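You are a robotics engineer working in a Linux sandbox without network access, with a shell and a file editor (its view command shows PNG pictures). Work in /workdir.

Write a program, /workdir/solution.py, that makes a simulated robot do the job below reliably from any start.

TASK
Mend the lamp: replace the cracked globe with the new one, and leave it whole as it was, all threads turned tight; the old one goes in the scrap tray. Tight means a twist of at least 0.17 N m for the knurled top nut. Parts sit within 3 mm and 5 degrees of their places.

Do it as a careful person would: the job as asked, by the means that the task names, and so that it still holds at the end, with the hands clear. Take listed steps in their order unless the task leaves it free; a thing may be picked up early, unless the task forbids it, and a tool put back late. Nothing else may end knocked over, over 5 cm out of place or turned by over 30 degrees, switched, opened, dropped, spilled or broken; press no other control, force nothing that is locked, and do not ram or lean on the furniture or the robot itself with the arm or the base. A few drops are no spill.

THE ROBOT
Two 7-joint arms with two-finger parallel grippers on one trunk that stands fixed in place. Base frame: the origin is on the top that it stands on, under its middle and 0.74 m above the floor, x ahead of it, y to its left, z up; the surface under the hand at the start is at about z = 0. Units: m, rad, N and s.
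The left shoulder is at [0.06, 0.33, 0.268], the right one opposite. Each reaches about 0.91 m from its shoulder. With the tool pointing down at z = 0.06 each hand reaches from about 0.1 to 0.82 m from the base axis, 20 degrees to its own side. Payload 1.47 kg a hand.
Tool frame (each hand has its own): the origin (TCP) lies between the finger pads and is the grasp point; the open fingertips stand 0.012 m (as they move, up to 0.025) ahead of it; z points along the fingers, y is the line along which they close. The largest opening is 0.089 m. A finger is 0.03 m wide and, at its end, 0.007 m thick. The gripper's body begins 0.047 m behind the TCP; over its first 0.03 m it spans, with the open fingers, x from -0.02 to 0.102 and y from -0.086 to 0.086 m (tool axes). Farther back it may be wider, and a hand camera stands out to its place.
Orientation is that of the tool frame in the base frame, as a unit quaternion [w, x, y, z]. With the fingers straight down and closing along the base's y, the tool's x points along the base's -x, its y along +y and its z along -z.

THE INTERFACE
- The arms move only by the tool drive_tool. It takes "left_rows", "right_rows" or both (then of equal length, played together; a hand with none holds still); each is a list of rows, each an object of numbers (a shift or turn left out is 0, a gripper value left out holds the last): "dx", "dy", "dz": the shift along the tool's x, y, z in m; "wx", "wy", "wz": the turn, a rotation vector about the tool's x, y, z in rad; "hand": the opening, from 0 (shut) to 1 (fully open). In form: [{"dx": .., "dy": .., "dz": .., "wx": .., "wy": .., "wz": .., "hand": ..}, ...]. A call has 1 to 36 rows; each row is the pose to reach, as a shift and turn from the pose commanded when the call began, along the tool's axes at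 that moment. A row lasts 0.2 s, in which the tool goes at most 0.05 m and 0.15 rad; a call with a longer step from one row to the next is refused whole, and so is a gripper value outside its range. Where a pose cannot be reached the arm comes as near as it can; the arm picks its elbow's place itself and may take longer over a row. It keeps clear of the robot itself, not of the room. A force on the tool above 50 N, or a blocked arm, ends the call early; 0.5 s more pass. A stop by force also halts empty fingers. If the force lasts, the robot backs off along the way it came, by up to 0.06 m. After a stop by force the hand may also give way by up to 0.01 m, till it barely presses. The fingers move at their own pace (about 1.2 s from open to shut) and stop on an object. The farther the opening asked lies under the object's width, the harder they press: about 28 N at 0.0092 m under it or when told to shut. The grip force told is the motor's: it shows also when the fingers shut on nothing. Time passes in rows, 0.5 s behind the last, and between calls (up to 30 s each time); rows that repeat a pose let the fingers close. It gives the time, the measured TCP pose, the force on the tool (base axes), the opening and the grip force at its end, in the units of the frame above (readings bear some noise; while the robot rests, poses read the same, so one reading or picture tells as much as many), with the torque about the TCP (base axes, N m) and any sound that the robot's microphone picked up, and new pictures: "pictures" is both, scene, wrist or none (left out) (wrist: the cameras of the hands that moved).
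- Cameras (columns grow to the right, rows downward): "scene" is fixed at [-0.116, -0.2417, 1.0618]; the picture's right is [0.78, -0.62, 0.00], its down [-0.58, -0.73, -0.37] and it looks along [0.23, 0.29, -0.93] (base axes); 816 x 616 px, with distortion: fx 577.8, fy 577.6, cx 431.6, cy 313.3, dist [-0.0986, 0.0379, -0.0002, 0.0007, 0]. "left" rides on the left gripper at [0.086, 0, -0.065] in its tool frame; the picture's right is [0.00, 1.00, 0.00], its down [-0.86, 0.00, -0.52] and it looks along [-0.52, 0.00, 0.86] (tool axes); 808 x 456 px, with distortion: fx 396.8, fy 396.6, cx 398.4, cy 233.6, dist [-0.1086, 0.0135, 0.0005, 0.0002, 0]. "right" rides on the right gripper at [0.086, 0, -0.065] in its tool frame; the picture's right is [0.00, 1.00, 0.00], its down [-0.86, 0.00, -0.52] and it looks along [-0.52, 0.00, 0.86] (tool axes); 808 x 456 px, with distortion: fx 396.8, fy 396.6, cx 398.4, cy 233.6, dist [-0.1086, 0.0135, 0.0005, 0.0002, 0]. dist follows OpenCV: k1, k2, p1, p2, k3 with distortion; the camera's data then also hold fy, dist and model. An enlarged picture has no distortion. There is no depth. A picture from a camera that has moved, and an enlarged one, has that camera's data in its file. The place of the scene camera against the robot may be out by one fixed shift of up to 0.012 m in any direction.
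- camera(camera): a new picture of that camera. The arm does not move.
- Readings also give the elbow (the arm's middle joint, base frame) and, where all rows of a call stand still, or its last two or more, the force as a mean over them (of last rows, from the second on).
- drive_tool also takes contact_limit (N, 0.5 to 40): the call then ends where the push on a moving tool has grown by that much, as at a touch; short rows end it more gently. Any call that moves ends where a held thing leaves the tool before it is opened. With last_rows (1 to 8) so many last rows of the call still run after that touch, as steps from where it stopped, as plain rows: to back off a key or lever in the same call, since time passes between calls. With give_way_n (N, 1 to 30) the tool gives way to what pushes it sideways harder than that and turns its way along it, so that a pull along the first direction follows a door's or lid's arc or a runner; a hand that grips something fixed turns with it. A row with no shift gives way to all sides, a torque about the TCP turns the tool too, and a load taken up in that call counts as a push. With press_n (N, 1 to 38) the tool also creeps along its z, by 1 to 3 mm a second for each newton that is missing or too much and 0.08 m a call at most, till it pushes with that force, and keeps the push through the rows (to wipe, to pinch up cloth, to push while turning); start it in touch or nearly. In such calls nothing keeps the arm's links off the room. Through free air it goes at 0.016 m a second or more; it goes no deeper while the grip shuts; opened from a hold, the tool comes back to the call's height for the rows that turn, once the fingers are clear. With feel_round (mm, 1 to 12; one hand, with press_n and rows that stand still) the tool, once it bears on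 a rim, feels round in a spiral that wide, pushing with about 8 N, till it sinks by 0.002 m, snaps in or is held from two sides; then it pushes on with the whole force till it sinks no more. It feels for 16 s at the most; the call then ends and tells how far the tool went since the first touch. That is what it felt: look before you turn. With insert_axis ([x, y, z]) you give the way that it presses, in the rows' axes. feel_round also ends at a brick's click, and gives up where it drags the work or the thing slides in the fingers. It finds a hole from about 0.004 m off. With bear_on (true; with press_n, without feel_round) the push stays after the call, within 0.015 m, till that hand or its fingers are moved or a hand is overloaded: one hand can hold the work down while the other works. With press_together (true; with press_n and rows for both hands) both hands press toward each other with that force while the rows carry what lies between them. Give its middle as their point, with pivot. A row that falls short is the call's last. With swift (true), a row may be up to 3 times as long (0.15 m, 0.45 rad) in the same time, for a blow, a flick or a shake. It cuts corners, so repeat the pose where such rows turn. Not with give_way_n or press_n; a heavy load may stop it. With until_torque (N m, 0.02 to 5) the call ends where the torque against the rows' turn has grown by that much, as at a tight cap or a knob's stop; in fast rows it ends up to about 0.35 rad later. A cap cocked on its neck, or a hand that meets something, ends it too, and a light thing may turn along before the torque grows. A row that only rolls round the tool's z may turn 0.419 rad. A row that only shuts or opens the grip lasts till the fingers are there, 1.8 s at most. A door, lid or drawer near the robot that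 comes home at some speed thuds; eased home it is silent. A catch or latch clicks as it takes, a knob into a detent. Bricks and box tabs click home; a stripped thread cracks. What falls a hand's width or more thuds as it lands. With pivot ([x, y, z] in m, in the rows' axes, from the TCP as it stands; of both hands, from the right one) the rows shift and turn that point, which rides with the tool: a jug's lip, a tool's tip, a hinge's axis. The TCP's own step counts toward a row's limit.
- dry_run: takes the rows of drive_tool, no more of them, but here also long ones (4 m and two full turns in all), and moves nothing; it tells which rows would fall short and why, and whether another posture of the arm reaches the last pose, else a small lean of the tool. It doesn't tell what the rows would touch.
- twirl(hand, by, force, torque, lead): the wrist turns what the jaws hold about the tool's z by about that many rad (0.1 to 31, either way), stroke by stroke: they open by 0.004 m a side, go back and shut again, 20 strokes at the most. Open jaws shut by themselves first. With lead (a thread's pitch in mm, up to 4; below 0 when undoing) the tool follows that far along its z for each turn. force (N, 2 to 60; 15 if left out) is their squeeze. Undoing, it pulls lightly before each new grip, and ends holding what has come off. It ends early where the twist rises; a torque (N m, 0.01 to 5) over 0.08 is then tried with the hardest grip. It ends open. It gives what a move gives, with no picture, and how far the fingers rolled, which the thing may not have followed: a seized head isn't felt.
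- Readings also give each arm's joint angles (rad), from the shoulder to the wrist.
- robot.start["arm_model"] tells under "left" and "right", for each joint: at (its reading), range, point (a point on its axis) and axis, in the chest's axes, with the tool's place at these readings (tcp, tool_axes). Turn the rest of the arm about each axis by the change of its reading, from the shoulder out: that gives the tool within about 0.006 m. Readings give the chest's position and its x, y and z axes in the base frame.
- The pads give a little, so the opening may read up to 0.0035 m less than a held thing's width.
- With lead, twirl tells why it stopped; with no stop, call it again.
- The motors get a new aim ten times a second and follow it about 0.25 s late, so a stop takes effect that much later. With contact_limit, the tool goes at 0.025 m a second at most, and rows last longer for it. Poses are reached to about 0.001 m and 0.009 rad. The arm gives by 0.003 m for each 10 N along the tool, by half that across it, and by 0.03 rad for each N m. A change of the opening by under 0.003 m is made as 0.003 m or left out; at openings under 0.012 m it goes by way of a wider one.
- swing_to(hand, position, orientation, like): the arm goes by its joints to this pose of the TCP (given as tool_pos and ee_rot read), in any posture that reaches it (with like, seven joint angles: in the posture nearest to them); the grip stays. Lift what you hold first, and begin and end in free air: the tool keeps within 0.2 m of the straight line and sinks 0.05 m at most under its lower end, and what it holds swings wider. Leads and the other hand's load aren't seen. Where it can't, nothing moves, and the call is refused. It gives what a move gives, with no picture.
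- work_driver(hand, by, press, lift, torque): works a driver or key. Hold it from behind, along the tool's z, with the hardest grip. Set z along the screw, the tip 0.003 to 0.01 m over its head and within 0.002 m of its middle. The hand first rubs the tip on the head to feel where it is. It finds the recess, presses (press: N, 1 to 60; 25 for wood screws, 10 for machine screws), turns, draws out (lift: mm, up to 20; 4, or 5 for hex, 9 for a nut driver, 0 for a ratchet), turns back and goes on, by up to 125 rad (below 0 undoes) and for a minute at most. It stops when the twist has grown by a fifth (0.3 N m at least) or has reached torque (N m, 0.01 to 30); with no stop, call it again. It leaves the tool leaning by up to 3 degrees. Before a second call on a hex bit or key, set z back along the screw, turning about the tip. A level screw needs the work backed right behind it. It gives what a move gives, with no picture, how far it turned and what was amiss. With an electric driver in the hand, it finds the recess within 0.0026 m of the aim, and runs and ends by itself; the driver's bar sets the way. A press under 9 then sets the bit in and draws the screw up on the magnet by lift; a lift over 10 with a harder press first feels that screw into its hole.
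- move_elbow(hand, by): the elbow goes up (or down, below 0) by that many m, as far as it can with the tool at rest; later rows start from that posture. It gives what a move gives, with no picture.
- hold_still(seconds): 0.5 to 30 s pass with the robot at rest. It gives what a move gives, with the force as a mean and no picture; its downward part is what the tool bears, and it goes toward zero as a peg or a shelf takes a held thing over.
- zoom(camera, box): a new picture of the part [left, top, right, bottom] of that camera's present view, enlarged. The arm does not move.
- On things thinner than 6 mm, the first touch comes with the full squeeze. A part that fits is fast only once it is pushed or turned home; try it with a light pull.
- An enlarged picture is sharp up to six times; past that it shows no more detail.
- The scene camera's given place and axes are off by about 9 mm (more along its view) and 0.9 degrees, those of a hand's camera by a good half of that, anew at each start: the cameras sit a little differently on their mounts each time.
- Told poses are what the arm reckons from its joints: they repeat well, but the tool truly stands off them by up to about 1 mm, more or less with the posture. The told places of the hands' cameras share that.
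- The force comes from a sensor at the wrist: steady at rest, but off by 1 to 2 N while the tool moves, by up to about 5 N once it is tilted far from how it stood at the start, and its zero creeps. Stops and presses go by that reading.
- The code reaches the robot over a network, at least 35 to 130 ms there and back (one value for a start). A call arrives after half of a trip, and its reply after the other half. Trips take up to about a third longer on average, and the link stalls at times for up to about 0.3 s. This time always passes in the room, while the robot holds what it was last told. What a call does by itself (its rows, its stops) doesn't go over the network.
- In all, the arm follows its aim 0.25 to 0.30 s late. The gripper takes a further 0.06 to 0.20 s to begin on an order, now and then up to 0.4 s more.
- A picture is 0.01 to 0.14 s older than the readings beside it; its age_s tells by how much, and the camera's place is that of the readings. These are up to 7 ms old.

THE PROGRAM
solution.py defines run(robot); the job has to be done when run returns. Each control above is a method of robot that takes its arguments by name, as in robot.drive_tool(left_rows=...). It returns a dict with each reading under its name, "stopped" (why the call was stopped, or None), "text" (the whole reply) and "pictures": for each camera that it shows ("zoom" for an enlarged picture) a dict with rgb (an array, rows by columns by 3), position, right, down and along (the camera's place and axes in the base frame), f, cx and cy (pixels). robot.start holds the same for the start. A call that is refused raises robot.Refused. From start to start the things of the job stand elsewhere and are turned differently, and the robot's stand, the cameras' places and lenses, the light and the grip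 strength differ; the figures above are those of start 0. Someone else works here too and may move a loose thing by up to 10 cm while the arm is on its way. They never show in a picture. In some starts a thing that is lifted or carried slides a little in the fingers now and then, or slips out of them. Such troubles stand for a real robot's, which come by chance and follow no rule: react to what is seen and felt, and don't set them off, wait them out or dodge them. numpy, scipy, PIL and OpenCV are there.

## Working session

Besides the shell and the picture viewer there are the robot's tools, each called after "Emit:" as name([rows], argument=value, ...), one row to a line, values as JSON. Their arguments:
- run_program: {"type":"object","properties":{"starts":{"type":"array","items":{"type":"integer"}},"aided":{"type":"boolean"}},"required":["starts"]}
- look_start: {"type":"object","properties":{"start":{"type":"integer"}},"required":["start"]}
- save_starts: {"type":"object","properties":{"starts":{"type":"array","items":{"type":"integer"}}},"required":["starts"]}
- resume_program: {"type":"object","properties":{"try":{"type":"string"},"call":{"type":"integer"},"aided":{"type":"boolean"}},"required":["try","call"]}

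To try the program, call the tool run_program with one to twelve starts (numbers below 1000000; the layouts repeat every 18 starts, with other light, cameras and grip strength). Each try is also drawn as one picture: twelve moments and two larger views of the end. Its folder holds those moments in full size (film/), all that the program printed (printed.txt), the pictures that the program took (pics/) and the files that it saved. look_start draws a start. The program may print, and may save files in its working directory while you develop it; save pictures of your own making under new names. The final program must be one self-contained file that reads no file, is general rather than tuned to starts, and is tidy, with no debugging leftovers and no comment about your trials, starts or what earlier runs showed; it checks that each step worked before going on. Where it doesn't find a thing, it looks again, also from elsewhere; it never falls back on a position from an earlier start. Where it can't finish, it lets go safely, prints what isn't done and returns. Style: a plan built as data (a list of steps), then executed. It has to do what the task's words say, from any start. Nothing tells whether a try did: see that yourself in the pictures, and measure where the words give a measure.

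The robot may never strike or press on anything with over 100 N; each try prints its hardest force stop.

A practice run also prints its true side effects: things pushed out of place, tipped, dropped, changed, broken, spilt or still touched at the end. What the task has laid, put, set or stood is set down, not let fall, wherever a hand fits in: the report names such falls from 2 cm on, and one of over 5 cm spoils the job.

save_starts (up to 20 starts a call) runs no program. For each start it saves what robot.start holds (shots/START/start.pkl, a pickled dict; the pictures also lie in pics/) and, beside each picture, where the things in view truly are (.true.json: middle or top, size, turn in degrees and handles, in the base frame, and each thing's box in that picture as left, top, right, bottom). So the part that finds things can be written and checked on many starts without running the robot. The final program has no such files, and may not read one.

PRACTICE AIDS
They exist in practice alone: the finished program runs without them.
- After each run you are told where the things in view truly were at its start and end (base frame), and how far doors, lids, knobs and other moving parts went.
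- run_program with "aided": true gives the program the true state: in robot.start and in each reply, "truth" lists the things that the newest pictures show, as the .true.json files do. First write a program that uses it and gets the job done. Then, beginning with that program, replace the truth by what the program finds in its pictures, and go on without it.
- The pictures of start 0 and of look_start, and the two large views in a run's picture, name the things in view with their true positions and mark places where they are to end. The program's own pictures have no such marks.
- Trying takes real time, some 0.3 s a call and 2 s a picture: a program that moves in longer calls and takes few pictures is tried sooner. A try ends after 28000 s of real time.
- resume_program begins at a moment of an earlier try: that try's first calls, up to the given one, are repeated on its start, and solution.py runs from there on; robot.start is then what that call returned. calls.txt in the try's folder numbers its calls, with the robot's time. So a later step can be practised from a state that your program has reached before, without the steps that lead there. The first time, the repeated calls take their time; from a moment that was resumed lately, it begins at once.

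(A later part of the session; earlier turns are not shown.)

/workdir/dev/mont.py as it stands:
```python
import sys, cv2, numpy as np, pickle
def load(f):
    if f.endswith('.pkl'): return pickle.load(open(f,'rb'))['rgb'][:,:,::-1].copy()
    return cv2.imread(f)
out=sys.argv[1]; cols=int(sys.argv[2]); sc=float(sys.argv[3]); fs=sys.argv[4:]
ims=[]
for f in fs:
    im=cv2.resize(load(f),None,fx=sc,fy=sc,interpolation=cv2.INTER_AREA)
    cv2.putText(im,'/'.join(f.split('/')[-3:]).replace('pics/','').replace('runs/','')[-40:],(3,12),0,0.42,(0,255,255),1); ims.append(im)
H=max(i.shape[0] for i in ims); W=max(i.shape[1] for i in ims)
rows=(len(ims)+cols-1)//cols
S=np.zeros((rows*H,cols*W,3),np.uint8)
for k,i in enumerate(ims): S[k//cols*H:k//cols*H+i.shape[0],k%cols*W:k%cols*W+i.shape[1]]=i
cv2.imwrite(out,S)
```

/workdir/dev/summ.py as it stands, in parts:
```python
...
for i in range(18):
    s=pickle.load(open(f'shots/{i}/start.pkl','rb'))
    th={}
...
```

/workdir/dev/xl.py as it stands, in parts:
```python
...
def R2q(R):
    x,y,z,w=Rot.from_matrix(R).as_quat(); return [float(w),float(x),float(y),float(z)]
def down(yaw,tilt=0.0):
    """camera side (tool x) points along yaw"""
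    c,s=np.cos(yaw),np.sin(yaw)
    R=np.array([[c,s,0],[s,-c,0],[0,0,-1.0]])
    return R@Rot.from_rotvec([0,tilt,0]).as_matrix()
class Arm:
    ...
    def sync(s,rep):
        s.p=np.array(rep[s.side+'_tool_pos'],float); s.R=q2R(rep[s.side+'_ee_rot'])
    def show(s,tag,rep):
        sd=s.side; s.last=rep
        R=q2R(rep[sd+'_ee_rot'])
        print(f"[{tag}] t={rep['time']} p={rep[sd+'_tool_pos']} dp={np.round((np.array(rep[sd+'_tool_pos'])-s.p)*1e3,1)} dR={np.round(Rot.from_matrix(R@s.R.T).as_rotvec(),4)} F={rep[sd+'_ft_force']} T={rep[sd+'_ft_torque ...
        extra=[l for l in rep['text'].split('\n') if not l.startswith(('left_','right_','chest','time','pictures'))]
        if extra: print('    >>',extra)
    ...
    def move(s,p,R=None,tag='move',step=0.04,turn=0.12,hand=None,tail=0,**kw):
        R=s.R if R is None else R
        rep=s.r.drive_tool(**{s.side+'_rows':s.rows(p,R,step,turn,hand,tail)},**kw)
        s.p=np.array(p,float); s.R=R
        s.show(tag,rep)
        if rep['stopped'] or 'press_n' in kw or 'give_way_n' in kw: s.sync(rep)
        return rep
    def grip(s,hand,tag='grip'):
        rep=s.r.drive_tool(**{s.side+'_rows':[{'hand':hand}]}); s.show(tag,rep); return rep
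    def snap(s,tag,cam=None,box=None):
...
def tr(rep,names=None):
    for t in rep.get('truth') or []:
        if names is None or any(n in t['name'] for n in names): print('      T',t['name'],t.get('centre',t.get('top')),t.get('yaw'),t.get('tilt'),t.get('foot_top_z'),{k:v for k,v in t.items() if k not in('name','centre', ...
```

Emit:
run_program(starts=[2], aided=true)

```text
start 2: the program ran to its end; ended at 220 s after 17 calls; force stops 0; side effects: lamp nut is still touched; picture: runs/004_start2/film.png
truly, at the start (base frame, m): new globe middle [0.407, 0.001, 0.04], turned 32.0 degrees; lamp shade middle [0.438, -0.198, 0.179], turned 135.0 degrees; vent cowl middle [0.438, -0.198, 0.207], turned 135.0 degrees; knurled top nut middle [0.438, -0.198, 0.224], turned 135.0 degrees; cracked globe middle [0.438, -0.198, 0.134], turned 135.0 degrees; scrap tray top [0.587, -0.428, 0.004], turned 137.0 degrees; lamp leaflet middle [0.31, -0.516, 0.133], turned 133.0 degrees; lamp tank middle [0.438, -0.198, 0.112], turned 135.0 degrees; scrap tray middle [0.587, -0.428, 0.02], turned 137.0 degrees
truly, at the end (base frame, m): new globe middle [0.407, 0.001, 0.04], turned 32.0 degrees; lamp shade middle [0.437, -0.197, 0.179], turned -21.0 degrees; vent cowl middle [0.437, -0.197, 0.207], turned -21.0 degrees; knurled top nut middle [0.438, -0.197, 0.265], turned 149.0 degrees; cracked globe middle [0.437, -0.197, 0.134], turned -21.0 degrees; scrap tray top [0.587, -0.428, 0.004], turned 137.0 degrees; lamp tank middle [0.438, -0.197, 0.112], turned -19.0 degrees; scrap tray middle [0.587, -0.428, 0.02], turned 137.0 degrees; lamp leaflet middle [0.31, -0.516, 0.133], turned 133.0 degrees
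.4] T=[-0.04, 0.02, 0.0] w=0.0439 g=0.0 q=[-1.578, -1.482, 0.937, 2.059, 1.155, 2.07, 3.033] stop=None
    >> ["right joints allow a turn about the tool's z of: [0.0, -6.283]"]
[at] t=6.3 p=[0.4382, -0.1981, 0.2411] dp=[ 0.2 -0.1  0.1] dR=[-0.0005 -0.0019 -0.0022] F=[0.1, 0.5, -0.1] T=[-0.07, 0.01, 0.0] w=0.0439 g=0.0 q=[-1.546, -1.527, 0.986, 2.124, 1.197, 2.032, 3.035] stop=None
    >> ["right joints allow a turn about the tool's z of: [0.0, -6.283]"]
[grip] t=7.8 p=[0.4383, -0.198, 0.2412] dp=[0.3 0.  0.2] dR=[ 0.0014 -0.0024 -0.0003] F=[0.1, 0.8, 0.0] T=[-0.06, -0.02, 0.01] w=0.0241 g=27.8 q=[-1.546, -1.527, 0.986, 2.124, 1.197, 2.032, 3.035] stop=None
    >> ["right joints allow a turn about the tool's z of: [0.0, -6.283]"]
[twirl] t=69.0 p=[0.438, -0.1968, 0.2442] dp=[0.  1.2 3.2] dR=[0.     0.     2.5569] F=[0.0, 0.4, -0.6] T=[-0.06, 0.0, 0.0] w=0.0364 g=0.1 q=[-0.606, -0.375, 0.843, 2.236, 0.302, 1.18, 1.192] stop=None
    >> ['fingers rolled: -12.008', 'strokes: 6']
      T knurled top nut [0.438, -0.197, 0.225] 94.0 0 [0.215, 0.234] {}
[twirl] t=122.0 p=[0.4381, -0.1975, 0.2465] dp=[ 0.1 -0.7  2.3] dR=[0.0065 0.0054 2.5744] F=[-0.1, 0.8, -0.4] T=[-0.11, -0.01, -0.01] w=0.0356 g=0.0 q=[0.122, -0.241, 0.199, 2.234, 0.051, 1.15, -1.173] stop=None
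    >> ['fingers rolled: -12.008', 'strokes: 5']
      T knurled top nut [0.438, -0.197, 0.227] 61.0 0 [0.217, 0.236] {}
[twirl] t=183.4 p=[0.4382, -0.197, 0.2484] dp=[0.1 0.5 1.9] dR=[-0.0174  0.0018 -0.5682] F=[0.1, 0.4, -0.4] T=[-0.06, 0.01, 0.0] w=0.0356 g=0.1 q=[0.18, -0.23, 0.15, 2.218, 0.028, 1.169, -0.583] stop=None
    >> ['fingers rolled: -12.008', 'strokes: 6']
      T knurled top nut [0.438, -0.197, 0.229] 29.0 0 [0.219, 0.238] {}
[twirl] t=218.8 p=[0.4384, -0.1966, 0.2547] dp=[0.2 0.4 6.3] dR=[0.0271 0.0319 2.1012] F=[-0.2, 0.3, -1.0] T=[-0.04, -0.02, 0.0] w=0.0231 g=28.4 q=[0.414, -0.232, -0.063, 2.204, -0.026, 1.187, -2.639] stop=it has come off its thread and is still held
    >> ['fingers rolled: -8.378', 'strokes: 4', 'stopped: it has come off its thread and is still held']
      T knurled top nut [0.438, -0.197, 0.234] 149.0 2 [0.224, 0.245] {}
[lift] t=220.2 p=[0.4378, -0.1969, 0.2848] dp=[-0.6 -0.3  0.1] dR=[0. 0. 0.] F=[-0.4, 0.2, -1.0] T=[-0.04, -0.05, 0.0] w=0.0231 g=27.8 q=[0.414, -0.248, -0.063, 2.133, -0.026, 1.274, -2.639] stop=None
    >> ["right joints allow a turn about the tool's z of: [6.283, -0.349]"]
      T knurled top nut [0.438, -0.197, 0.265] 149.0 2 [0.255, 0.275] {}
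```

```bash
cd /workdir && R=runs/004_start2; ls $R; python3 dev/mont.py dev/m.png 2 1 $R/snap_right_00*.pkl $R/snap_right_01*.pkl $R/snap_right_06*.pkl $R/snap_right_07*.pkl; cat $R/calls.txt
```

```text
calls.txt
film
film.png
pics
printed.txt
snap_right_00_nut_open.pkl
snap_right_01_nut_shut.pkl
snap_right_02_tw.pkl
snap_right_03_tw.pkl
snap_right_04_tw.pkl
snap_right_05_tw.pkl
snap_right_06_lifted.pkl
snap_right_07_liftedz.pkl
solution.py
1 2.6 s drive_tool
2 4.7 s drive_tool
3 6.3 s drive_tool
4 6.4 s camera
5 7.8 s drive_tool
6 7.9 s camera
7 69.0 s twirl
8 69.1 s camera
9 122.0 s twirl
10 122.1 s camera
11 183.4 s twirl
12 183.4 s camera
13 218.8 s twirl
14 218.9 s camera
15 220.2 s drive_tool
16 220.3 s camera
17 220.4 s zoom
```

View /workdir/dev/m.png

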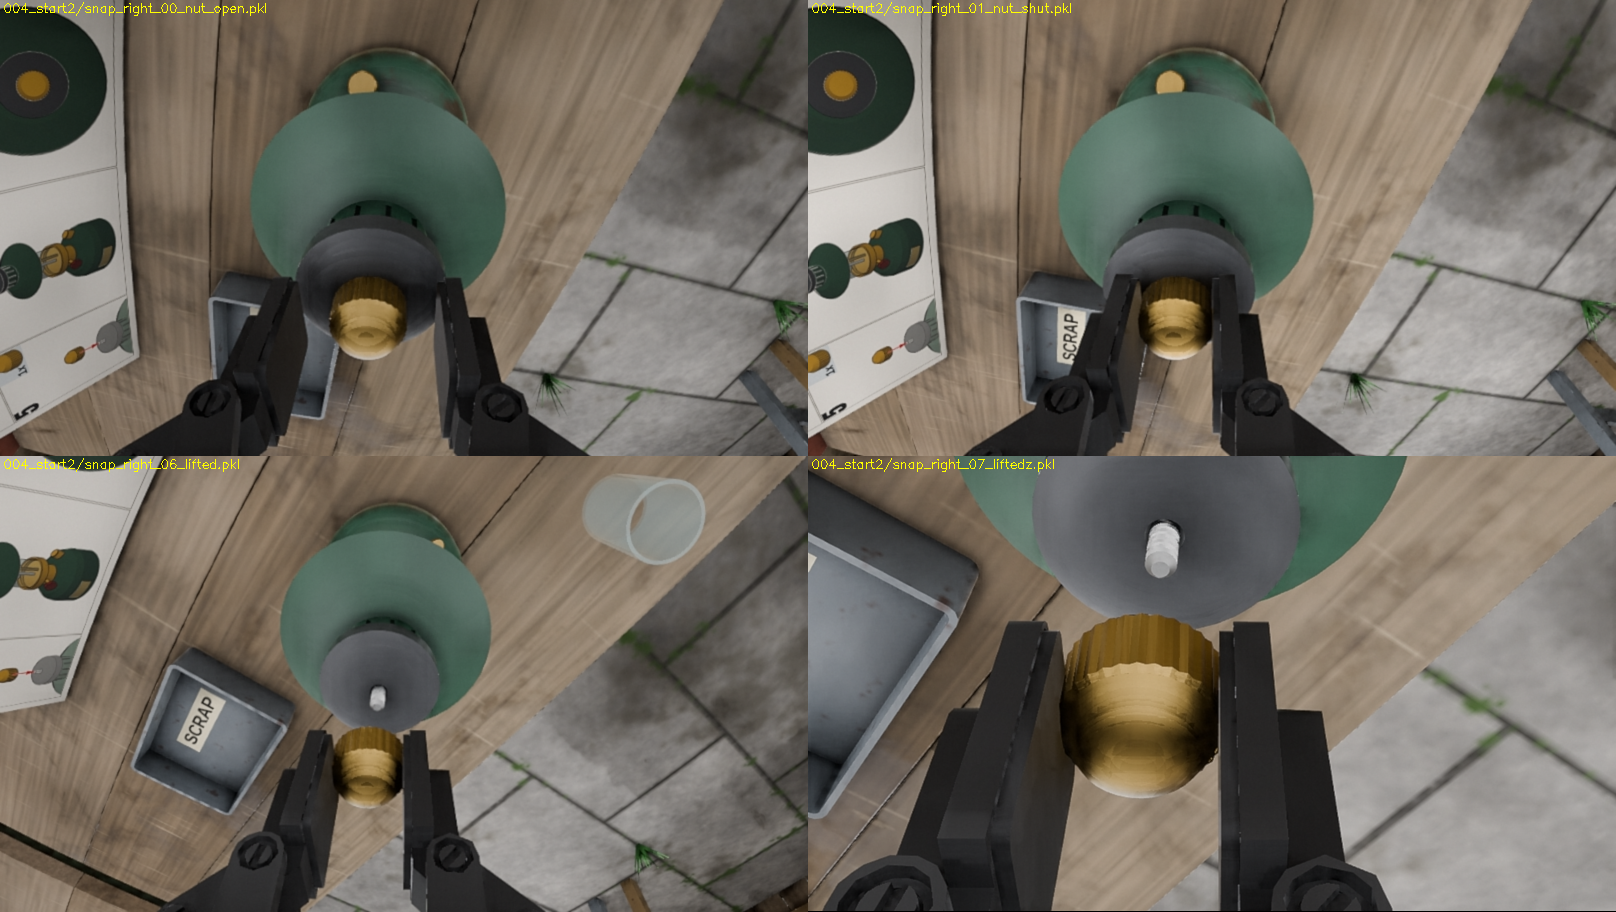

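```bash
cd /workdir && cat >> dev/xl.py <<'E'
class Kin:
    def __init__(s,start,side):
        m=start['arm_model'][side]
        C=np.array(start['chest axes'],float).T; c=np.array(start['chest position'],float)
        s.at=np.array(m['at']); s.lim=np.array(m['range'])
        s.pt=np.array(m['point'])@C.T+c; s.ax=np.array(m['axis'])@C.T; s.ax/=np.linalg.norm(s.ax,axis=1)[:,None]
        s.tcp=C@np.array(m['tcp'])+c; s.R0=C@np.array(m['tool_axes']).T
        s.base=s.pt[0]
    def fk(s,q):
        R=np.eye(3); t=np.zeros(3); P=[];A=[]
        for i in range(7):
            P.append(R@s.pt[i]+t); A.append(R@s.ax[i])
            Ri=Rot.from_rotvec(s.ax[i]*(q[i]-s.at[i])).as_matrix()
            t=t+R@(s.pt[i]-Ri@s.pt[i]); R=R@Ri
        return R@s.tcp+t,R@s.R0,np.array(P),np.array(A)
    def ik(s,p,R,q3=0.0):
        az=np.arctan2(p[1]-s.base[1],p[0]-s.base[0]); sg=s.ax[0][2]
        q=np.array([sg*az,-0.3,q3,2.0,0,1.3,0.0])
        _,R1,_,A=s.fk(q)
        q[6]=np.sign(A[6][2])*((np.arctan2(R[1,0],R[0,0])-np.arctan2(R1[1,0],R1[0,0])+np.pi)%(2*np.pi)-np.pi)
        idx=[0,1,3,4,5,6]
        for it in range(60):
            p1,R1,P,A=s.fk(q)
            e=np.r_[p-p1,0.3*Rot.from_matrix(R@R1.T).as_rotvec()]
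            if np.linalg.norm(e)<1e-5: break
            J=np.vstack([np.cross(A,p1-P).T,0.3*A.T])[:,idx]
            dq=np.linalg.solve(J.T@J+1e-5*np.eye(6),J.T@e)
            q[idx]+=dq*min(1,0.4/np.abs(dq).max())
        return q,np.linalg.norm(e)
E
cat > dev/k1.py <<'E'
import sys; sys.path.insert(0,'dev')
from xl import *
st=pickle.load(open('shots/2/start.pkl','rb'))
np.set_printoptions(precision=3,suppress=True)
for side in ['left','right']:
    k=Kin(st,side)
    p,R,P,A=k.fk(np.zeros(7)); print(side,'zero',p,R,P,A,sep='\n')
k=Kin(st,'right')
for r in [0.13,0.16,0.2,0.3,0.4,0.5,0.6,0.7,0.75]:
    for z in [0.025,0.18,0.24,0.35]:
        q,e=k.ik(np.array([0.06+r,-0.33,z]),down(0.0)); P=k.fk(q)[2]
        print(r,z,q,round(e,4),'elbow',P[3]-[0.06,-0.33,0])
E
python3 dev/k1.py
```

```text
left
zero
[-0.041  0.33   1.15 ]
[[-1.  0. -0.]
 [-0. -1.  0.]
 [-0.  0.  1.]]
[[ 0.06   0.33   0.268]
 [ 0.06   0.33   0.268]
 [ 0.06   0.33   0.561]
 [ 0.112  0.33   0.561]
 [ 0.035  0.33   0.903]
 [ 0.035  0.33   0.903]
 [-0.041  0.33   1.   ]]
[[ 0.  0. -1.]
 [-0.  1.  0.]
 [-0.  0. -1.]
 [-0.  1. -0.]
 [ 0.  0. -1.]
 [-0.  1.  0.]
 [ 0. -0. -1.]]
right
zero
[-0.041 -0.33   1.15 ]
[[-1.  0.  0.]
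 [-0. -1. -0.]
 [ 0. -0.  1.]]
[[ 0.06  -0.33   0.268]
 [ 0.06  -0.33   0.268]
 [ 0.06  -0.33   0.561]
 [ 0.113 -0.33   0.561]
 [ 0.035 -0.33   0.903]
 [ 0.035 -0.33   0.903]
 [-0.041 -0.33   1.   ]]
[[ 0.  0.  1.]
 [-0.  1.  0.]
 [-0. -0.  1.]
 [-0.  1.  0.]
 [ 0. -0.  1.]
 [-0.  1.  0.]
 [ 0. -0.  1.]]
0.13 0.025 [-0.002 -1.656  0.     3.515 -0.     1.282 -0.002] 0.0 elbow [-0.296  0.001  0.295]
0.13 0.18 [-0.002 -1.486  0.     3.043 -0.     1.584 -0.002] 0.0 elbow [-0.287  0.001  0.345]
0.13 0.24 [-0.002 -1.385  0.     2.849 -0.     1.678 -0.002] 0.0 elbow [-0.278  0.001  0.373]
0.13 0.35 [-0.002 -1.19   0.     2.473 -0.     1.858 -0.002] 0.0 elbow [-0.252  0.001  0.425]
0.16 0.025 [-0.002 -0.811  0.     3.34  -0.     0.612 -0.001] 0.0 elbow [-0.176  0.     0.508]
0.16 0.18 [-0.002 -1.284  0.     3.003 -0.     1.422 -0.001] 0.0 elbow [-0.266  0.001  0.401]
0.16 0.24 [-0.002 -1.236  0.     2.819 -0.     1.558 -0.001] 0.0 elbow [-0.259  0.     0.414]
0.16 0.35 [-0.001 -1.088  0.     2.45  -0.     1.779 -0.001] 0.0 elbow [-0.235  0.     0.45 ]
0.2 0.025 [-0.001 -0.475  0.     3.193 -0.     0.423 -0.001] 0.0 elbow [-0.087  0.     0.552]
0.2 0.18 [-0.001 -1.036  0.     2.93  -0.     1.248 -0.001] 0.0 elbow [-0.225  0.     0.462]
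0.2 0.24 [-0.001 -1.041  0.     2.761 -0.     1.422 -0.001] 0.0 elbow [-0.226  0.     0.461]
0.2 0.35 [-0.001 -0.949  0.     2.406 -0.     1.684 -0.001] 0.0 elbow [-0.208  0.     0.481]
0.3 0.025 [-0.001 -0.079  0.     2.855 -0.     0.366 -0.001] 0.0 elbow [0.029 0.    0.564]
0.3 0.18 [-0.001 -0.543  0.     2.682 -0.     1.003 -0.001] 0.0 elbow [-0.106  0.     0.546]
0.3 0.24 [-0.001 -0.605  0.     2.546 -0.     1.2   -0.001] 0.0 elbow [-0.123  0.     0.539]
0.3 0.35 [-0.001 -0.601  0.     2.229 -0.     1.514 -0.001] 0.0 elbow [-0.122  0.     0.539]
0.4 0.025 [-0.001  0.183  0.     2.508 -0.     0.451 -0.   ] 0.0 elbow [0.105 0.    0.546]
0.4 0.18 [-0.001 -0.173  0.     2.372 -0.     0.943 -0.   ] 0.0 elbow [0.001 0.    0.565]
0.4 0.24 [-0.001 -0.239  0.     2.256 -0.     1.124 -0.   ] 0.0 elbow [-0.018  0.     0.565]
0.4 0.35 [-0.001 -0.264  0.     1.964 -0.     1.441 -0.001] 0.0 elbow [-0.026  0.     0.564]
0.5 0.025 [-0.001  0.425  0.     2.125 -0.     0.591 -0.   ] 0.0 elbow [0.169 0.    0.513]
0.5 0.18 [-0.001  0.148  0.     2.004 -0.     0.99  -0.   ] 0.0 elbow [0.095 0.    0.55 ]
0.5 0.24 [-0.001  0.093  0.     1.895 -0.     1.154 -0.   ] 0.0 elbow [0.079 0.    0.555]
0.5 0.35 [-0.001  0.078  0.     1.598 -0.     1.466 -0.   ] 0.0 elbow [0.075 0.    0.556]
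0.6 0.025 [-0.001  0.692  0.     1.667  0.     0.783 -0.   ] 0.0 elbow [0.227 0.    0.46 ]
0.6 0.18 [-0.001  0.478  0.     1.537 -0.     1.127 -0.   ] 0.0 elbow [0.181 0.    0.504]
0.6 0.24 [-0.001  0.445  0.     1.413 -0.     1.283 -0.   ] 0.0 elbow [0.174 0.    0.51 ]
0.6 0.35 [-0.001  0.499  0.     1.014 -0.     1.628 -0.   ] 0.0 elbow [0.186 0.    0.5  ]
0.7 0.025 [-0.001  1.084  0.     0.958  0.     1.099 -0.   ] 0.0 elbow [0.284 0.    0.358]
0.7 0.18 [-0.001  1.009  0.     0.649  0.     1.484 -0.   ] 0.0 elbow [0.276 0.    0.379]
0.7 0.24 [-0.001  0.967  0.     0.563  0.     1.611 -0.   ] 0.0167 elbow [0.271 0.    0.391]
0.7 0.35 [-0.     0.886  0.     0.438 -0.     1.812 -0.   ] 0.0651 elbow [0.26  0.    0.412]
0.75 0.025 [-0.     1.551  0.     0.098  0.     1.491 -0.   ] 0.0255 elbow [0.294 0.    0.221]
0.75 0.18 [-0.     1.037  0.     0.63   0.     1.473 -0.   ] 0.0454 elbow [0.279 0.    0.372]
0.75 0.24 [-0.     0.999  0.     0.546  0.     1.593 -0.   ] 0.0642 elbow [0.275 0.    0.382]
0.75 0.35 [-0.     0.916  0.     0.439  0.     1.777 -0.   ] 0.1085 elbow [0.264 0.    0.405]
```

```bash
cd /workdir && cat >> dev/xl.py <<'E'
def proj(pic,X):
    X=np.asarray(X,float)-pic['position']
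    z=X@pic['along']; x=X@pic['right']/z; y=X@pic['down']/z
    if 'dist' in pic:
        k1,k2,p1,p2,k3=pic['dist']; r2=x*x+y*y; f=1+r2*(k1+r2*(k2+r2*k3))
        x,y=x*f+2*p1*x*y+p2*(r2+2*x*x),y*f+p1*(r2+2*y*y)+2*p2*x*y
    return np.stack([pic['cx']+pic['f']*x,pic['cy']+pic.get('fy',pic['f'])*y],-1)
E
cat > dev/rect.py <<'E'
import sys; sys.path.insert(0,'dev')
from xl import *
import cv2, json
ims=[]
for i in [0,1,5,9,12,13]:
    s=pickle.load(open(f'shots/{i}/start.pkl','rb'))
    th={t['name']:t for t in json.load(open(f'shots/{i}/pics/000_scene.true.json'))['things']}
    L=np.array(th['lamp shade']['centre'][:2]); yaw=np.radians(th['lamp shade']['yaw'])
    ex=np.array([np.cos(yaw),np.sin(yaw)]); ey=np.array([-ex[1],ex[0]])
    u,v=np.meshgrid(np.arange(-0.8,0.8,0.002),np.arange(0.65,-0.35,-0.002))
    P=np.concatenate([L+u[...,None]*ex+v[...,None]*ey,0*u[...,None]],-1)
    uv=proj(s['pictures']['scene'],P).astype(np.float32)
    im=cv2.remap(s['pictures']['scene']['rgb'][:,:,::-1],uv[...,0],uv[...,1],cv2.INTER_LINEAR)
    f=lambda p:(int(((np.array(p)-L)@ex+0.8)/0.002),int((0.65-(np.array(p)-L)@ey)/0.002))
    for k in range(-3,7): cv2.line(im,(0,int((0.65-k*.1)/.002)),(12,int((0.65-k*.1)/.002)),(0,255,255),1); cv2.putText(im,f'{k/10}',(14,int((0.65-k*.1)/.002)),0,0.4,(0,255,255))
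    for p in [(0,0),(0.06,0.33),(0.06,-0.33),L]: cv2.circle(im,f(p),30,(0,0,255),1)
    cv2.putText(im,str(i),(50,30),0,1,(0,0,255),2)
    print(i,[np.round([(np.array(p)-L)@ex,(np.array(p)-L)@ey],3) for p in [(0,0),(0.06,0.33),(0.06,-0.33)]])
    ims.append(im)
cv2.imwrite('dev/m.png',np.vstack([np.hstack(ims[k:k+2]) for k in (0,2,4)]))
E
python3 dev/rect.py
```

```text
0 [array([-0.05, -0.13]), array([-0.38, -0.07]), array([ 0.28, -0.07])]
1 [array([0.45, 0.17]), array([ 0.641, -0.106]), array([0.174, 0.361])]
5 [array([-0.15, -0.13]), array([-0.48, -0.07]), array([ 0.18, -0.07])]
9 [array([-0.3 ,  0.42]), array([0.03, 0.36]), array([-0.63,  0.36])]
12 [array([-0.15,  0.07]), array([0.18, 0.01]), array([-0.48,  0.01])]
13 [array([0.3 , 0.22]), array([0.63, 0.16]), array([-0.03,  0.16])]
```

View /workdir/dev/m.png

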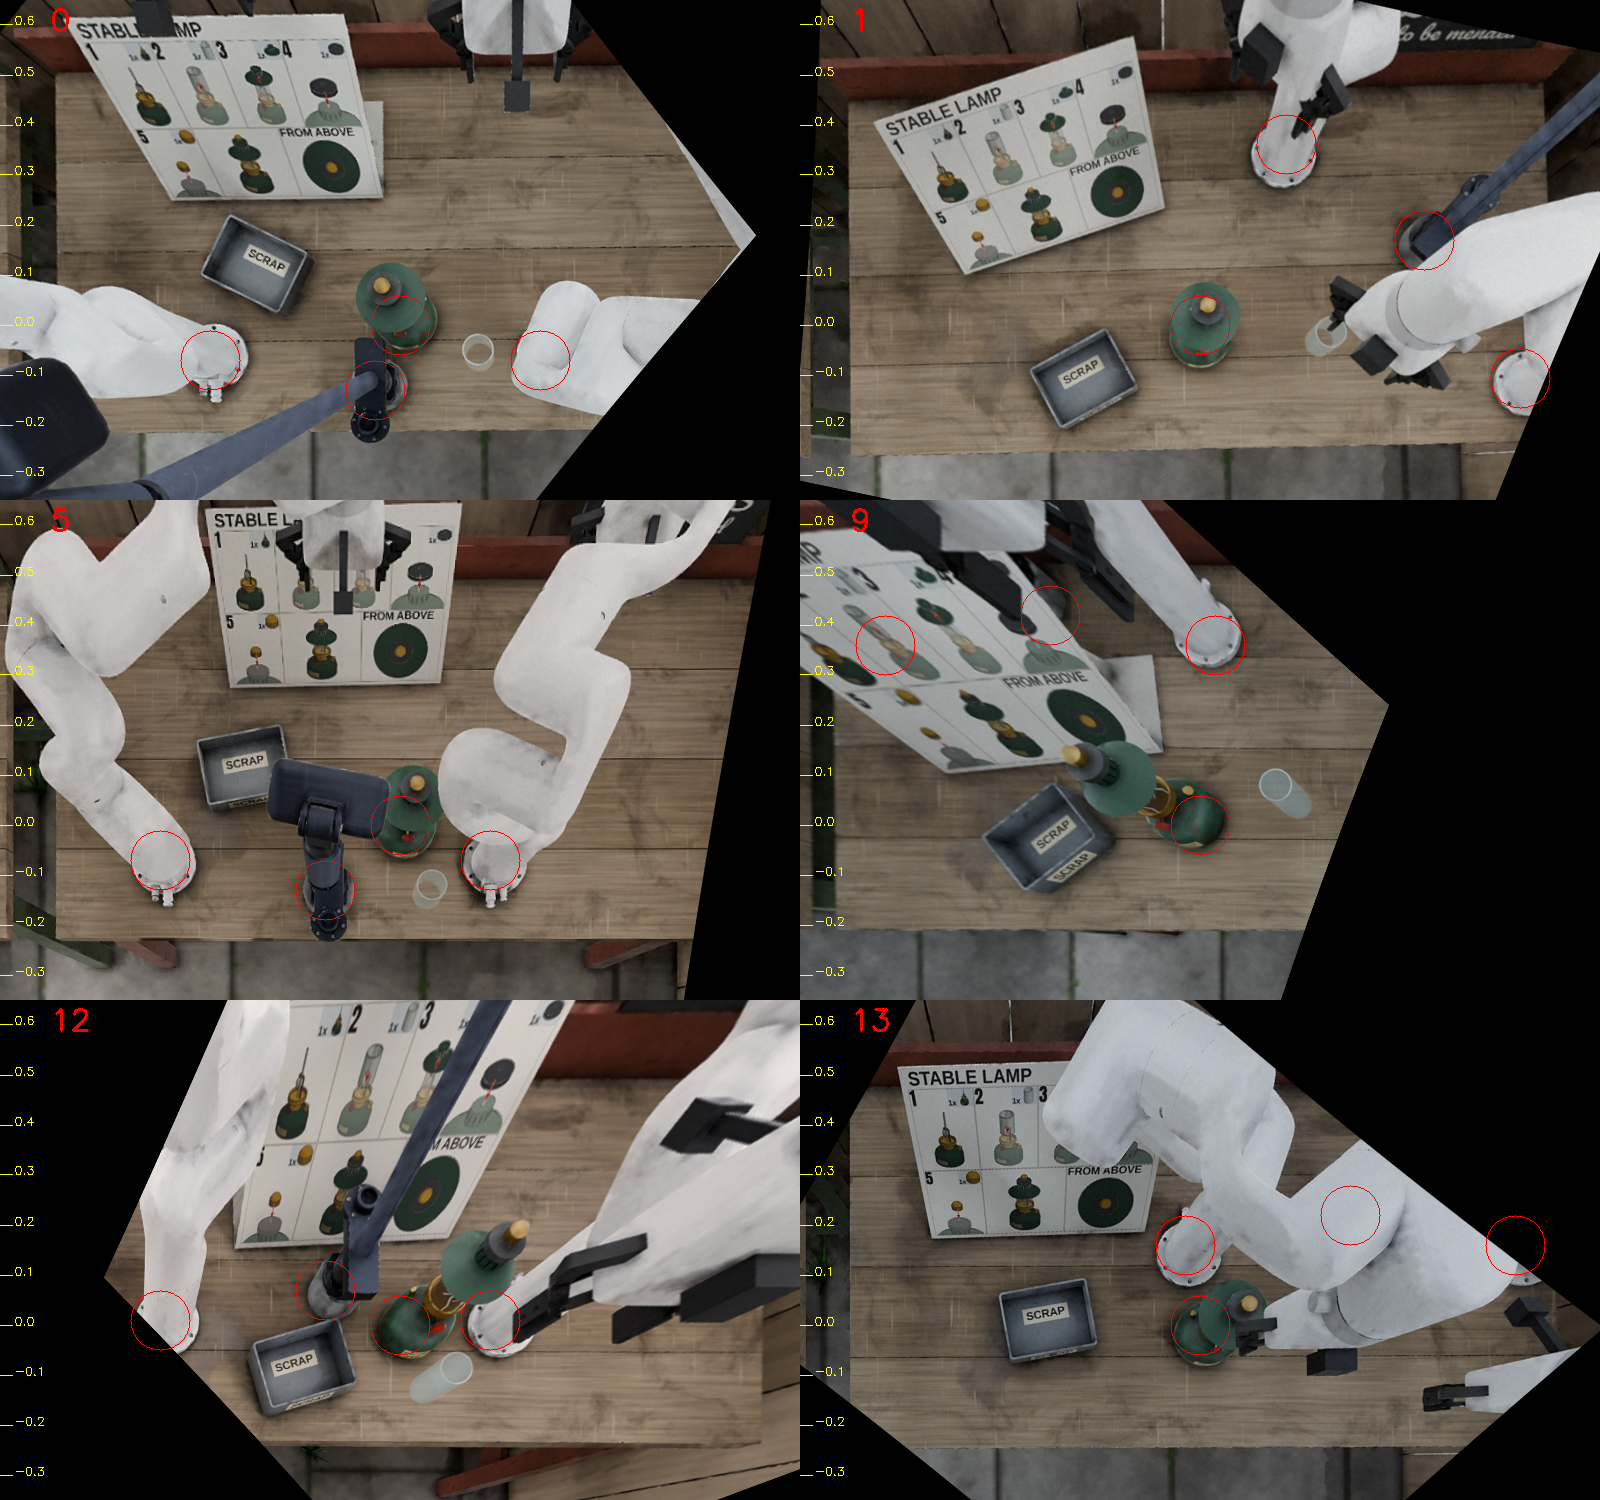

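```bash
cd /workdir && cat >> dev/xl.py <<'E'
def swing(a,k,p,R,q3=0.0,tag='swing',like=None):
    q=k.ik(np.array(p),R,q3)[0] if like is None else like
    rep=a.r.swing_to(hand=a.side,position=[float(x) for x in p],orientation=R2q(R),like=[float(x) for x in q])
    a.p=np.array(p,float); a.R=R; print('   like',np.round(q,3)); a.show(tag,rep); return rep
E
cat > dev/ex3.py <<'E'
def run(robot):
    a=Arm(robot,'right',[]); k=Kin(robot.start,'right')
    L=np.array([0.438,-0.198,0])
    Y=np.radians(19)
    swing(a,k,L+[0,0,0.39],down(Y))
    a.snap('c0')
    for dy,z in [(-1.6,0.36),(0,0.30),(1.6,0.36),(2.6,0.30),(0.8,0.27),(-0.8,0.27),(-2.6,0.30),(-1.3,0.27)]:
        a.move(L+[0,0,z],down(Y+dy),'cal',turn=0.14); a.snap('c')
    a.move(L+[0,0,0.27],down(Y-1.3),'open',hand=0.45)
    a.move(L+[0,0,0.241],down(Y-1.3),'at',step=0.01,tail=2)
    a.grip(0.0)
    rep=robot.drive_tool(right_rows=[{}]*8,press_n=15); a.show('press',rep); a.sync(rep)
    for i in range(8):
        rep=robot.drive_tool(right_rows=[{'wz':-0.1},{'wz':-0.2},{'wz':-0.3}],press_n=15,bear_on=True); a.show('undo',rep); a.sync(rep)
    d=a.snap('x'); tr(d,['nut','tank'])
E
cat dev/xl.py dev/ex3.py > solution.py
```

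```text
(no output)
```

Emit:
run_program(starts=[2], aided=true)

```text
start 2: the program ran to its end; ended at 45 s after 31 calls; force stops 0; side effects: lamp cowl is still touched; lamp nut is still touched; picture: runs/005_start2/film.png
truly, at the start (base frame, m): new globe middle [0.407, 0.001, 0.04], turned 32.0 degrees; lamp shade middle [0.438, -0.198, 0.179], turned 135.0 degrees; vent cowl middle [0.438, -0.198, 0.207], turned 135.0 degrees; knurled top nut middle [0.438, -0.198, 0.224], turned 135.0 degrees; cracked globe middle [0.438, -0.198, 0.134], turned 135.0 degrees; scrap tray top [0.587, -0.428, 0.004], turned 137.0 degrees; lamp leaflet middle [0.31, -0.516, 0.133], turned 133.0 degrees; lamp tank middle [0.438, -0.198, 0.112], turned 135.0 degrees; scrap tray middle [0.587, -0.428, 0.02], turned 137.0 degrees
truly, at the end (base frame, m): new globe middle [0.407, 0.001, 0.04], turned 32.0 degrees; lamp shade middle [0.44, -0.199, 0.179], turned 160.0 degrees; vent cowl middle [0.44, -0.199, 0.207], turned -174.0 degrees; knurled top nut middle [0.44, -0.198, 0.224], turned -120.0 degrees; cracked globe middle [0.44, -0.199, 0.134], turned 160.0 degrees; scrap tray top [0.587, -0.428, 0.004], turned 137.0 degrees; lamp tank middle [0.44, -0.198, 0.112], turned 138.0 degrees; scrap tray middle [0.587, -0.428, 0.02], turned 137.0 degrees; lamp leaflet middle [0.31, -0.516, 0.133], turned 133.0 degrees
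ight joints allow a turn about the tool's z of: [1.92, -4.363]"]
[undo] t=36.2 p=[0.4393, -0.1982, 0.2387] dp=[ 1.  -0.3 -2.1] dR=[ 0.0006 -0.0075  0.293 ] F=[-2.1, -0.7, 11.4] T=[-0.14, 0.15, -0.26] w=0.0248 g=28.3 q=[0.169, -0.241, 0.154, 2.262, 0.042, 1.112, 0.981] stop=None
    >> ["right joints allow a turn about the tool's z of: [2.094, -4.189]"]
[undo] t=37.5 p=[0.4397, -0.1983, 0.2389] dp=[ 0.4 -0.1  0.2] dR=[-0.0063 -0.0031  0.3068] F=[-2.4, -1.5, 14.9] T=[-0.1, 0.01, -0.06] w=0.0241 g=27.7 q=[0.199, -0.241, 0.126, 2.262, 0.03, 1.108, 0.682] stop=None
    >> ["right joints allow a turn about the tool's z of: [2.443, -3.84]"]
[undo] t=38.7 p=[0.4402, -0.1983, 0.239] dp=[0.5 0.  0.1] dR=[-0.0019 -0.0021  0.296 ] F=[-0.6, -0.8, 15.8] T=[-0.19, 0.12, -0.19] w=0.0231 g=27.6 q=[0.229, -0.239, 0.098, 2.262, 0.024, 1.107, 0.391] stop=None
    >> ["right joints allow a turn about the tool's z of: [2.793, -3.491]"]
[undo] t=40.0 p=[0.4402, -0.1982, 0.239] dp=[0.  0.1 0. ] dR=[-0.0018 -0.0004  0.3086] F=[-0.4, -1.5, 15.2] T=[-0.16, 0.12, -0.06] w=0.0231 g=27.8 q=[0.26, -0.239, 0.068, 2.264, 0.019, 1.105, 0.087] stop=None
    >> ["right joints allow a turn about the tool's z of: [2.967, -3.142]"]
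[undo] t=41.3 p=[0.4402, -0.1981, 0.239] dp=[0.  0.1 0. ] dR=[-0.0017 -0.0006  0.2977] F=[-0.6, -1.4, 15.5] T=[0.05, 0.14, -0.05] w=0.0231 g=27.8 q=[0.29, -0.239, 0.042, 2.264, 0.01, 1.105, -0.202] stop=None
    >> ["right joints allow a turn about the tool's z of: [3.316, -2.967]"]
[undo] t=42.5 p=[0.4401, -0.198, 0.239] dp=[-0.1  0.1  0. ] dR=[-0.0016 -0.0009  0.3033] F=[-0.7, -1.5, 15.5] T=[0.07, 0.14, -0.04] w=0.0231 g=28.2 q=[0.319, -0.239, 0.012, 2.264, 0.005, 1.105, -0.504] stop=None
    >> ["right joints allow a turn about the tool's z of: [3.665, -2.618]"]
[undo] t=43.7 p=[0.4401, -0.1979, 0.2391] dp=[0.  0.1 0.1] dR=[-0.0023  0.0007  0.3   ] F=[-3.0, -2.1, 16.4] T=[0.11, 0.14, -0.04] w=0.0231 g=27.7 q=[0.349, -0.236, -0.016, 2.26, 0.002, 1.108, -0.798] stop=None
    >> ["right joints allow a turn about the tool's z of: [4.014, -2.269]"]
[undo] t=45.1 p=[0.44, -0.1978, 0.2391] dp=[-0.1  0.1  0. ] dR=[-0.0038 -0.0005  0.2976] F=[-3.0, -2.1, 17.3] T=[-0.16, 0.33, -0.06] w=0.0231 g=27.6 q=[0.377, -0.236, -0.042, 2.258, -0.007, 1.112, -1.089] stop=None
    >> ["right joints allow a turn about the tool's z of: [4.189, -2.094]"]
      T knurled top nut [0.44, -0.198, 0.224] -120.0 0 [0.214, 0.233] {}
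      T lamp tank [0.44, -0.198, 0.112] 138.0 0 [0.0, 0.224] {}
```

```bash
cd /workdir && cat $(ls -d runs/* | tail -1)/printed.txt | grep -v "joints allow a turn about the tool's z of: \[[-0-9., ]*\]\"\]$" | cut -c1-330 | head -24
```

```text
   like [ 0.335 -0.242  0.     1.829 -0.     1.555  0.004]
[swing] t=3.8 p=[0.438, -0.1976, 0.3904] dp=[0.  0.4 0.4] dR=[-0.0003  0.002   0.    ] F=[0.0, 0.2, 0.0] T=[-0.03, 0.0, 0.0] w=0.0888 g=0.0 q=[0.302, -0.239, 0.03, 1.826, 0.007, 1.557, -0.002] stop=None
[cal] t=6.9 p=[0.4382, -0.198, 0.3604] dp=[0.2 0.  0.4] dR=[ 0.0012  0.0016 -0.0058] F=[0.3, 0.3, -0.1] T=[-0.04, 0.06, 0.01] w=0.0888 g=0.0 q=[0.117, -0.264, 0.185, 1.93, 0.051, 1.471, 1.564] stop=None
[cal] t=10.0 p=[0.4384, -0.1984, 0.2998] dp=[ 0.4 -0.4 -0.2] dR=[-0.0026  0.0036  0.002 ] F=[0.1, 0.2, -0.3] T=[-0.03, 0.02, -0.01] w=0.0888 g=0.1 q=[0.293, -0.264, 0.037, 2.108, 0.009, 1.3, -0.005] stop=None
[cal] t=13.1 p=[0.4378, -0.1984, 0.3602] dp=[-0.2 -0.4  0.2] dR=[ 0.0016 -0.0011  0.0046] F=[-0.1, 0.4, -0.6] T=[-0.04, -0.01, 0.0] w=0.0888 g=0.1 q=[0.468, -0.264, -0.113, 1.932, -0.028, 1.468, -1.574] stop=None
[cal] t=15.4 p=[0.438, -0.1978, 0.2995] dp=[ 0.   0.2 -0.5] dR=[-0.0016  0.0042  0.0017] F=[0.4, 0.3, -0.2] T=[-0.05, 0.06, 0.0] w=0.0888 g=0.1 q=[0.625, -0.272, -0.253, 2.105, -0.07, 1.306, -2.536] stop=None
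[cal] t=18.8 p=[0.4383, -0.1978, 0.2695] dp=[ 0.3  0.2 -0.5] dR=[ 0.0023  0.0038 -0.0044] F=[0.0, 0.2, -0.1] T=[-0.02, 0.0, 0.0] w=0.0888 g=0.0 q=[0.401, -0.255, -0.061, 2.185, -0.014, 1.213, -0.778] stop=None
[cal] t=21.9 p=[0.438, -0.1982, 0.2703] dp=[ 0.  -0.2  0.3] dR=[ 0.0039 -0.0009 -0.0017] F=[0.1, 0.2, -0.3] T=[-0.01, 0.01, 0.0] w=0.0888 g=0.1 q=[0.215, -0.258, 0.108, 2.187, 0.033, 1.211, 0.777] stop=None
[cal] t=25.2 p=[0.4378, -0.1983, 0.2999] dp=[-0.2 -0.3 -0.1] dR=[ 0.0008 -0.0018  0.0004] F=[0.1, 0.2, -0.2] T=[-0.02, 0.01, 0.0] w=0.0888 g=0.1 q=[-0.009, -0.283, 0.302, 2.112, 0.087, 1.3, 2.527] stop=None
[cal] t=27.9 p=[0.4384, -0.198, 0.2695] dp=[ 0.4  0.  -0.5] dR=[ 0.0001  0.0045 -0.0009] F=[0.1, 0.5, -0.2] T=[-0.06, 0.02, 0.0] w=0.0888 g=0.1 q=[0.141, -0.257, 0.175, 2.183, 0.049, 1.215, 1.264] stop=None
[open] t=29.7 p=[0.4384, -0.1979, 0.27] dp=[0.4 0.1 0. ] dR=[ 0.0019  0.0035 -0.0036] F=[-0.2, 0.4, -0.1] T=[-0.05, -0.03, 0.0] w=0.0396 g=0.1 q=[0.14, -0.257, 0.176, 2.183, 0.049, 1.215, 1.265] stop=None
[at] t=31.3 p=[0.4381, -0.198, 0.2408] dp=[ 0.1  0.  -0.2] dR=[ 0.0019  0.0035 -0.0036] F=[0.1, 0.4, -0.3] T=[-0.05, 0.02, 0.01] w=0.0396 g=0.0 q=[0.14, -0.239, 0.18, 2.25, 0.049, 1.131, 1.267] stop=None
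[grip] t=32.8 p=[0.4382, -0.1979, 0.2409] dp=[ 0.2  0.1 -0.1] dR=[ 0.0019  0.0035 -0.0036] F=[0.7, 0.6, -0.2] T=[-0.04, 0.02, 0.0] w=0.0244 g=27.3 q=[0.14, -0.239, 0.18, 2.25, 0.049, 1.129, 1.267] stop=None
[press] t=35.0 p=[0.4383, -0.1979, 0.2408] dp=[ 0.3  0.1 -0.2] dR=[ 0.0018 -0.0009 -0.0054] F=[-4.7, -1.5, 14.2] T=[-0.12, 0.13, -0.06] w=0.0244 g=27.8 q=[0.14, -0.243, 0.182, 2.255, 0.049, 1.124, 1.269] stop=None
[undo] t=36.2 p=[0.4393, -0.1982, 0.2387] dp=[ 1.  -0.3 -2.1] dR=[ 0.0006 -0.0075  0.293 ] F=[-2.1, -0.7, 11.4] T=[-0.14, 0.15, -0.26] w=0.0248 g=28.3 q=[0.169, -0.241, 0.154, 2.262, 0.042, 1.112, 0.981] stop=None
[undo] t=37.5 p=[0.4397, -0.1983, 0.2389] dp=[ 0.4 -0.1  0.2] dR=[-0.0063 -0.0031  0.3068] F=[-2.4, -1.5, 14.9] T=[-0.1, 0.01, -0.06] w=0.0241 g=27.7 q=[0.199, -0.241, 0.126, 2.262, 0.03, 1.108, 0.682] stop=None
[undo] t=38.7 p=[0.4402, -0.1983, 0.239] dp=[0.5 0.  0.1] dR=[-0.0019 -0.0021  0.296 ] F=[-0.6, -0.8, 15.8] T=[-0.19, 0.12, -0.19] w=0.0231 g=27.6 q=[0.229, -0.239, 0.098, 2.262, 0.024, 1.107, 0.391] stop=None
[undo] t=40.0 p=[0.4402, -0.1982, 0.239] dp=[0.  0.1 0. ] dR=[-0.0018 -0.0004  0.3086] F=[-0.4, -1.5, 15.2] T=[-0.16, 0.12, -0.06] w=0.0231 g=27.8 q=[0.26, -0.239, 0.068, 2.264, 0.019, 1.105, 0.087] stop=None
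[undo] t=41.3 p=[0.4402, -0.1981, 0.239] dp=[0.  0.1 0. ] dR=[-0.0017 -0.0006  0.2977] F=[-0.6, -1.4, 15.5] T=[0.05, 0.14, -0.05] w=0.0231 g=27.8 q=[0.29, -0.239, 0.042, 2.264, 0.01, 1.105, -0.202] stop=None
[undo] t=42.5 p=[0.4401, -0.198, 0.239] dp=[-0.1  0.1  0. ] dR=[-0.0016 -0.0009  0.3033] F=[-0.7, -1.5, 15.5] T=[0.07, 0.14, -0.04] w=0.0231 g=28.2 q=[0.319, -0.239, 0.012, 2.264, 0.005, 1.105, -0.504] stop=None
[undo] t=43.7 p=[0.4401, -0.1979, 0.2391] dp=[0.  0.1 0.1] dR=[-0.0023  0.0007  0.3   ] F=[-3.0, -2.1, 16.4] T=[0.11, 0.14, -0.04] w=0.0231 g=27.7 q=[0.349, -0.236, -0.016, 2.26, 0.002, 1.108, -0.798] stop=None
[undo] t=45.1 p=[0.44, -0.1978, 0.2391] dp=[-0.1  0.1  0. ] dR=[-0.0038 -0.0005  0.2976] F=[-3.0, -2.1, 17.3] T=[-0.16, 0.33, -0.06] w=0.0231 g=27.6 q=[0.377, -0.236, -0.042, 2.258, -0.007, 1.112, -1.089] stop=None
      T knurled top nut [0.44, -0.198, 0.224] -120.0 0 [0.214, 0.233] {}
      T lamp tank [0.44, -0.198, 0.112] 138.0 0 [0.0, 0.224] {}
```

```bash
cd /workdir && cat runs/005_start2/calls.txt | sed -n 17,24p; cat > dev/ex4.py <<'E'
def yaws(rep):
    return {t['name'][-5:]:(t['centre'],t['yaw']) for t in rep.get('truth') or [] if 'centre' in t and any(n in t['name'] for n in ['nut','tank','cowl'])}
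def run(robot):
    a=Arm(robot,'right',[])
    d=a.snap('x')
    rep=robot.hold_still(seconds=0.5); print(rep['right_ft_force'],rep['right_ft_torque'])
    def turn(n,step,**kw):
        for i in range(n):
            rep=robot.drive_tool(right_rows=[{'wz':step/2},{'wz':step}],**kw)
            print(step,kw,rep['right_tool_pos'],rep['right_ft_force'],rep['right_ft_torque'],rep['right_grip_width'],yaws(rep),rep['stopped'])
    turn(6,-0.1)
    turn(10,-0.1,press_n=5,bear_on=True)
    turn(16,0.1,press_n=5,bear_on=True)
    turn(3,0.1)
E
cat dev/xl.py dev/ex4.py > solution.py
```

```text
17 27.9 s drive_tool
18 28.0 s camera
19 29.7 s drive_tool
20 31.3 s drive_tool
21 32.8 s drive_tool
22 35.0 s drive_tool
23 36.2 s drive_tool
24 37.5 s drive_tool
```

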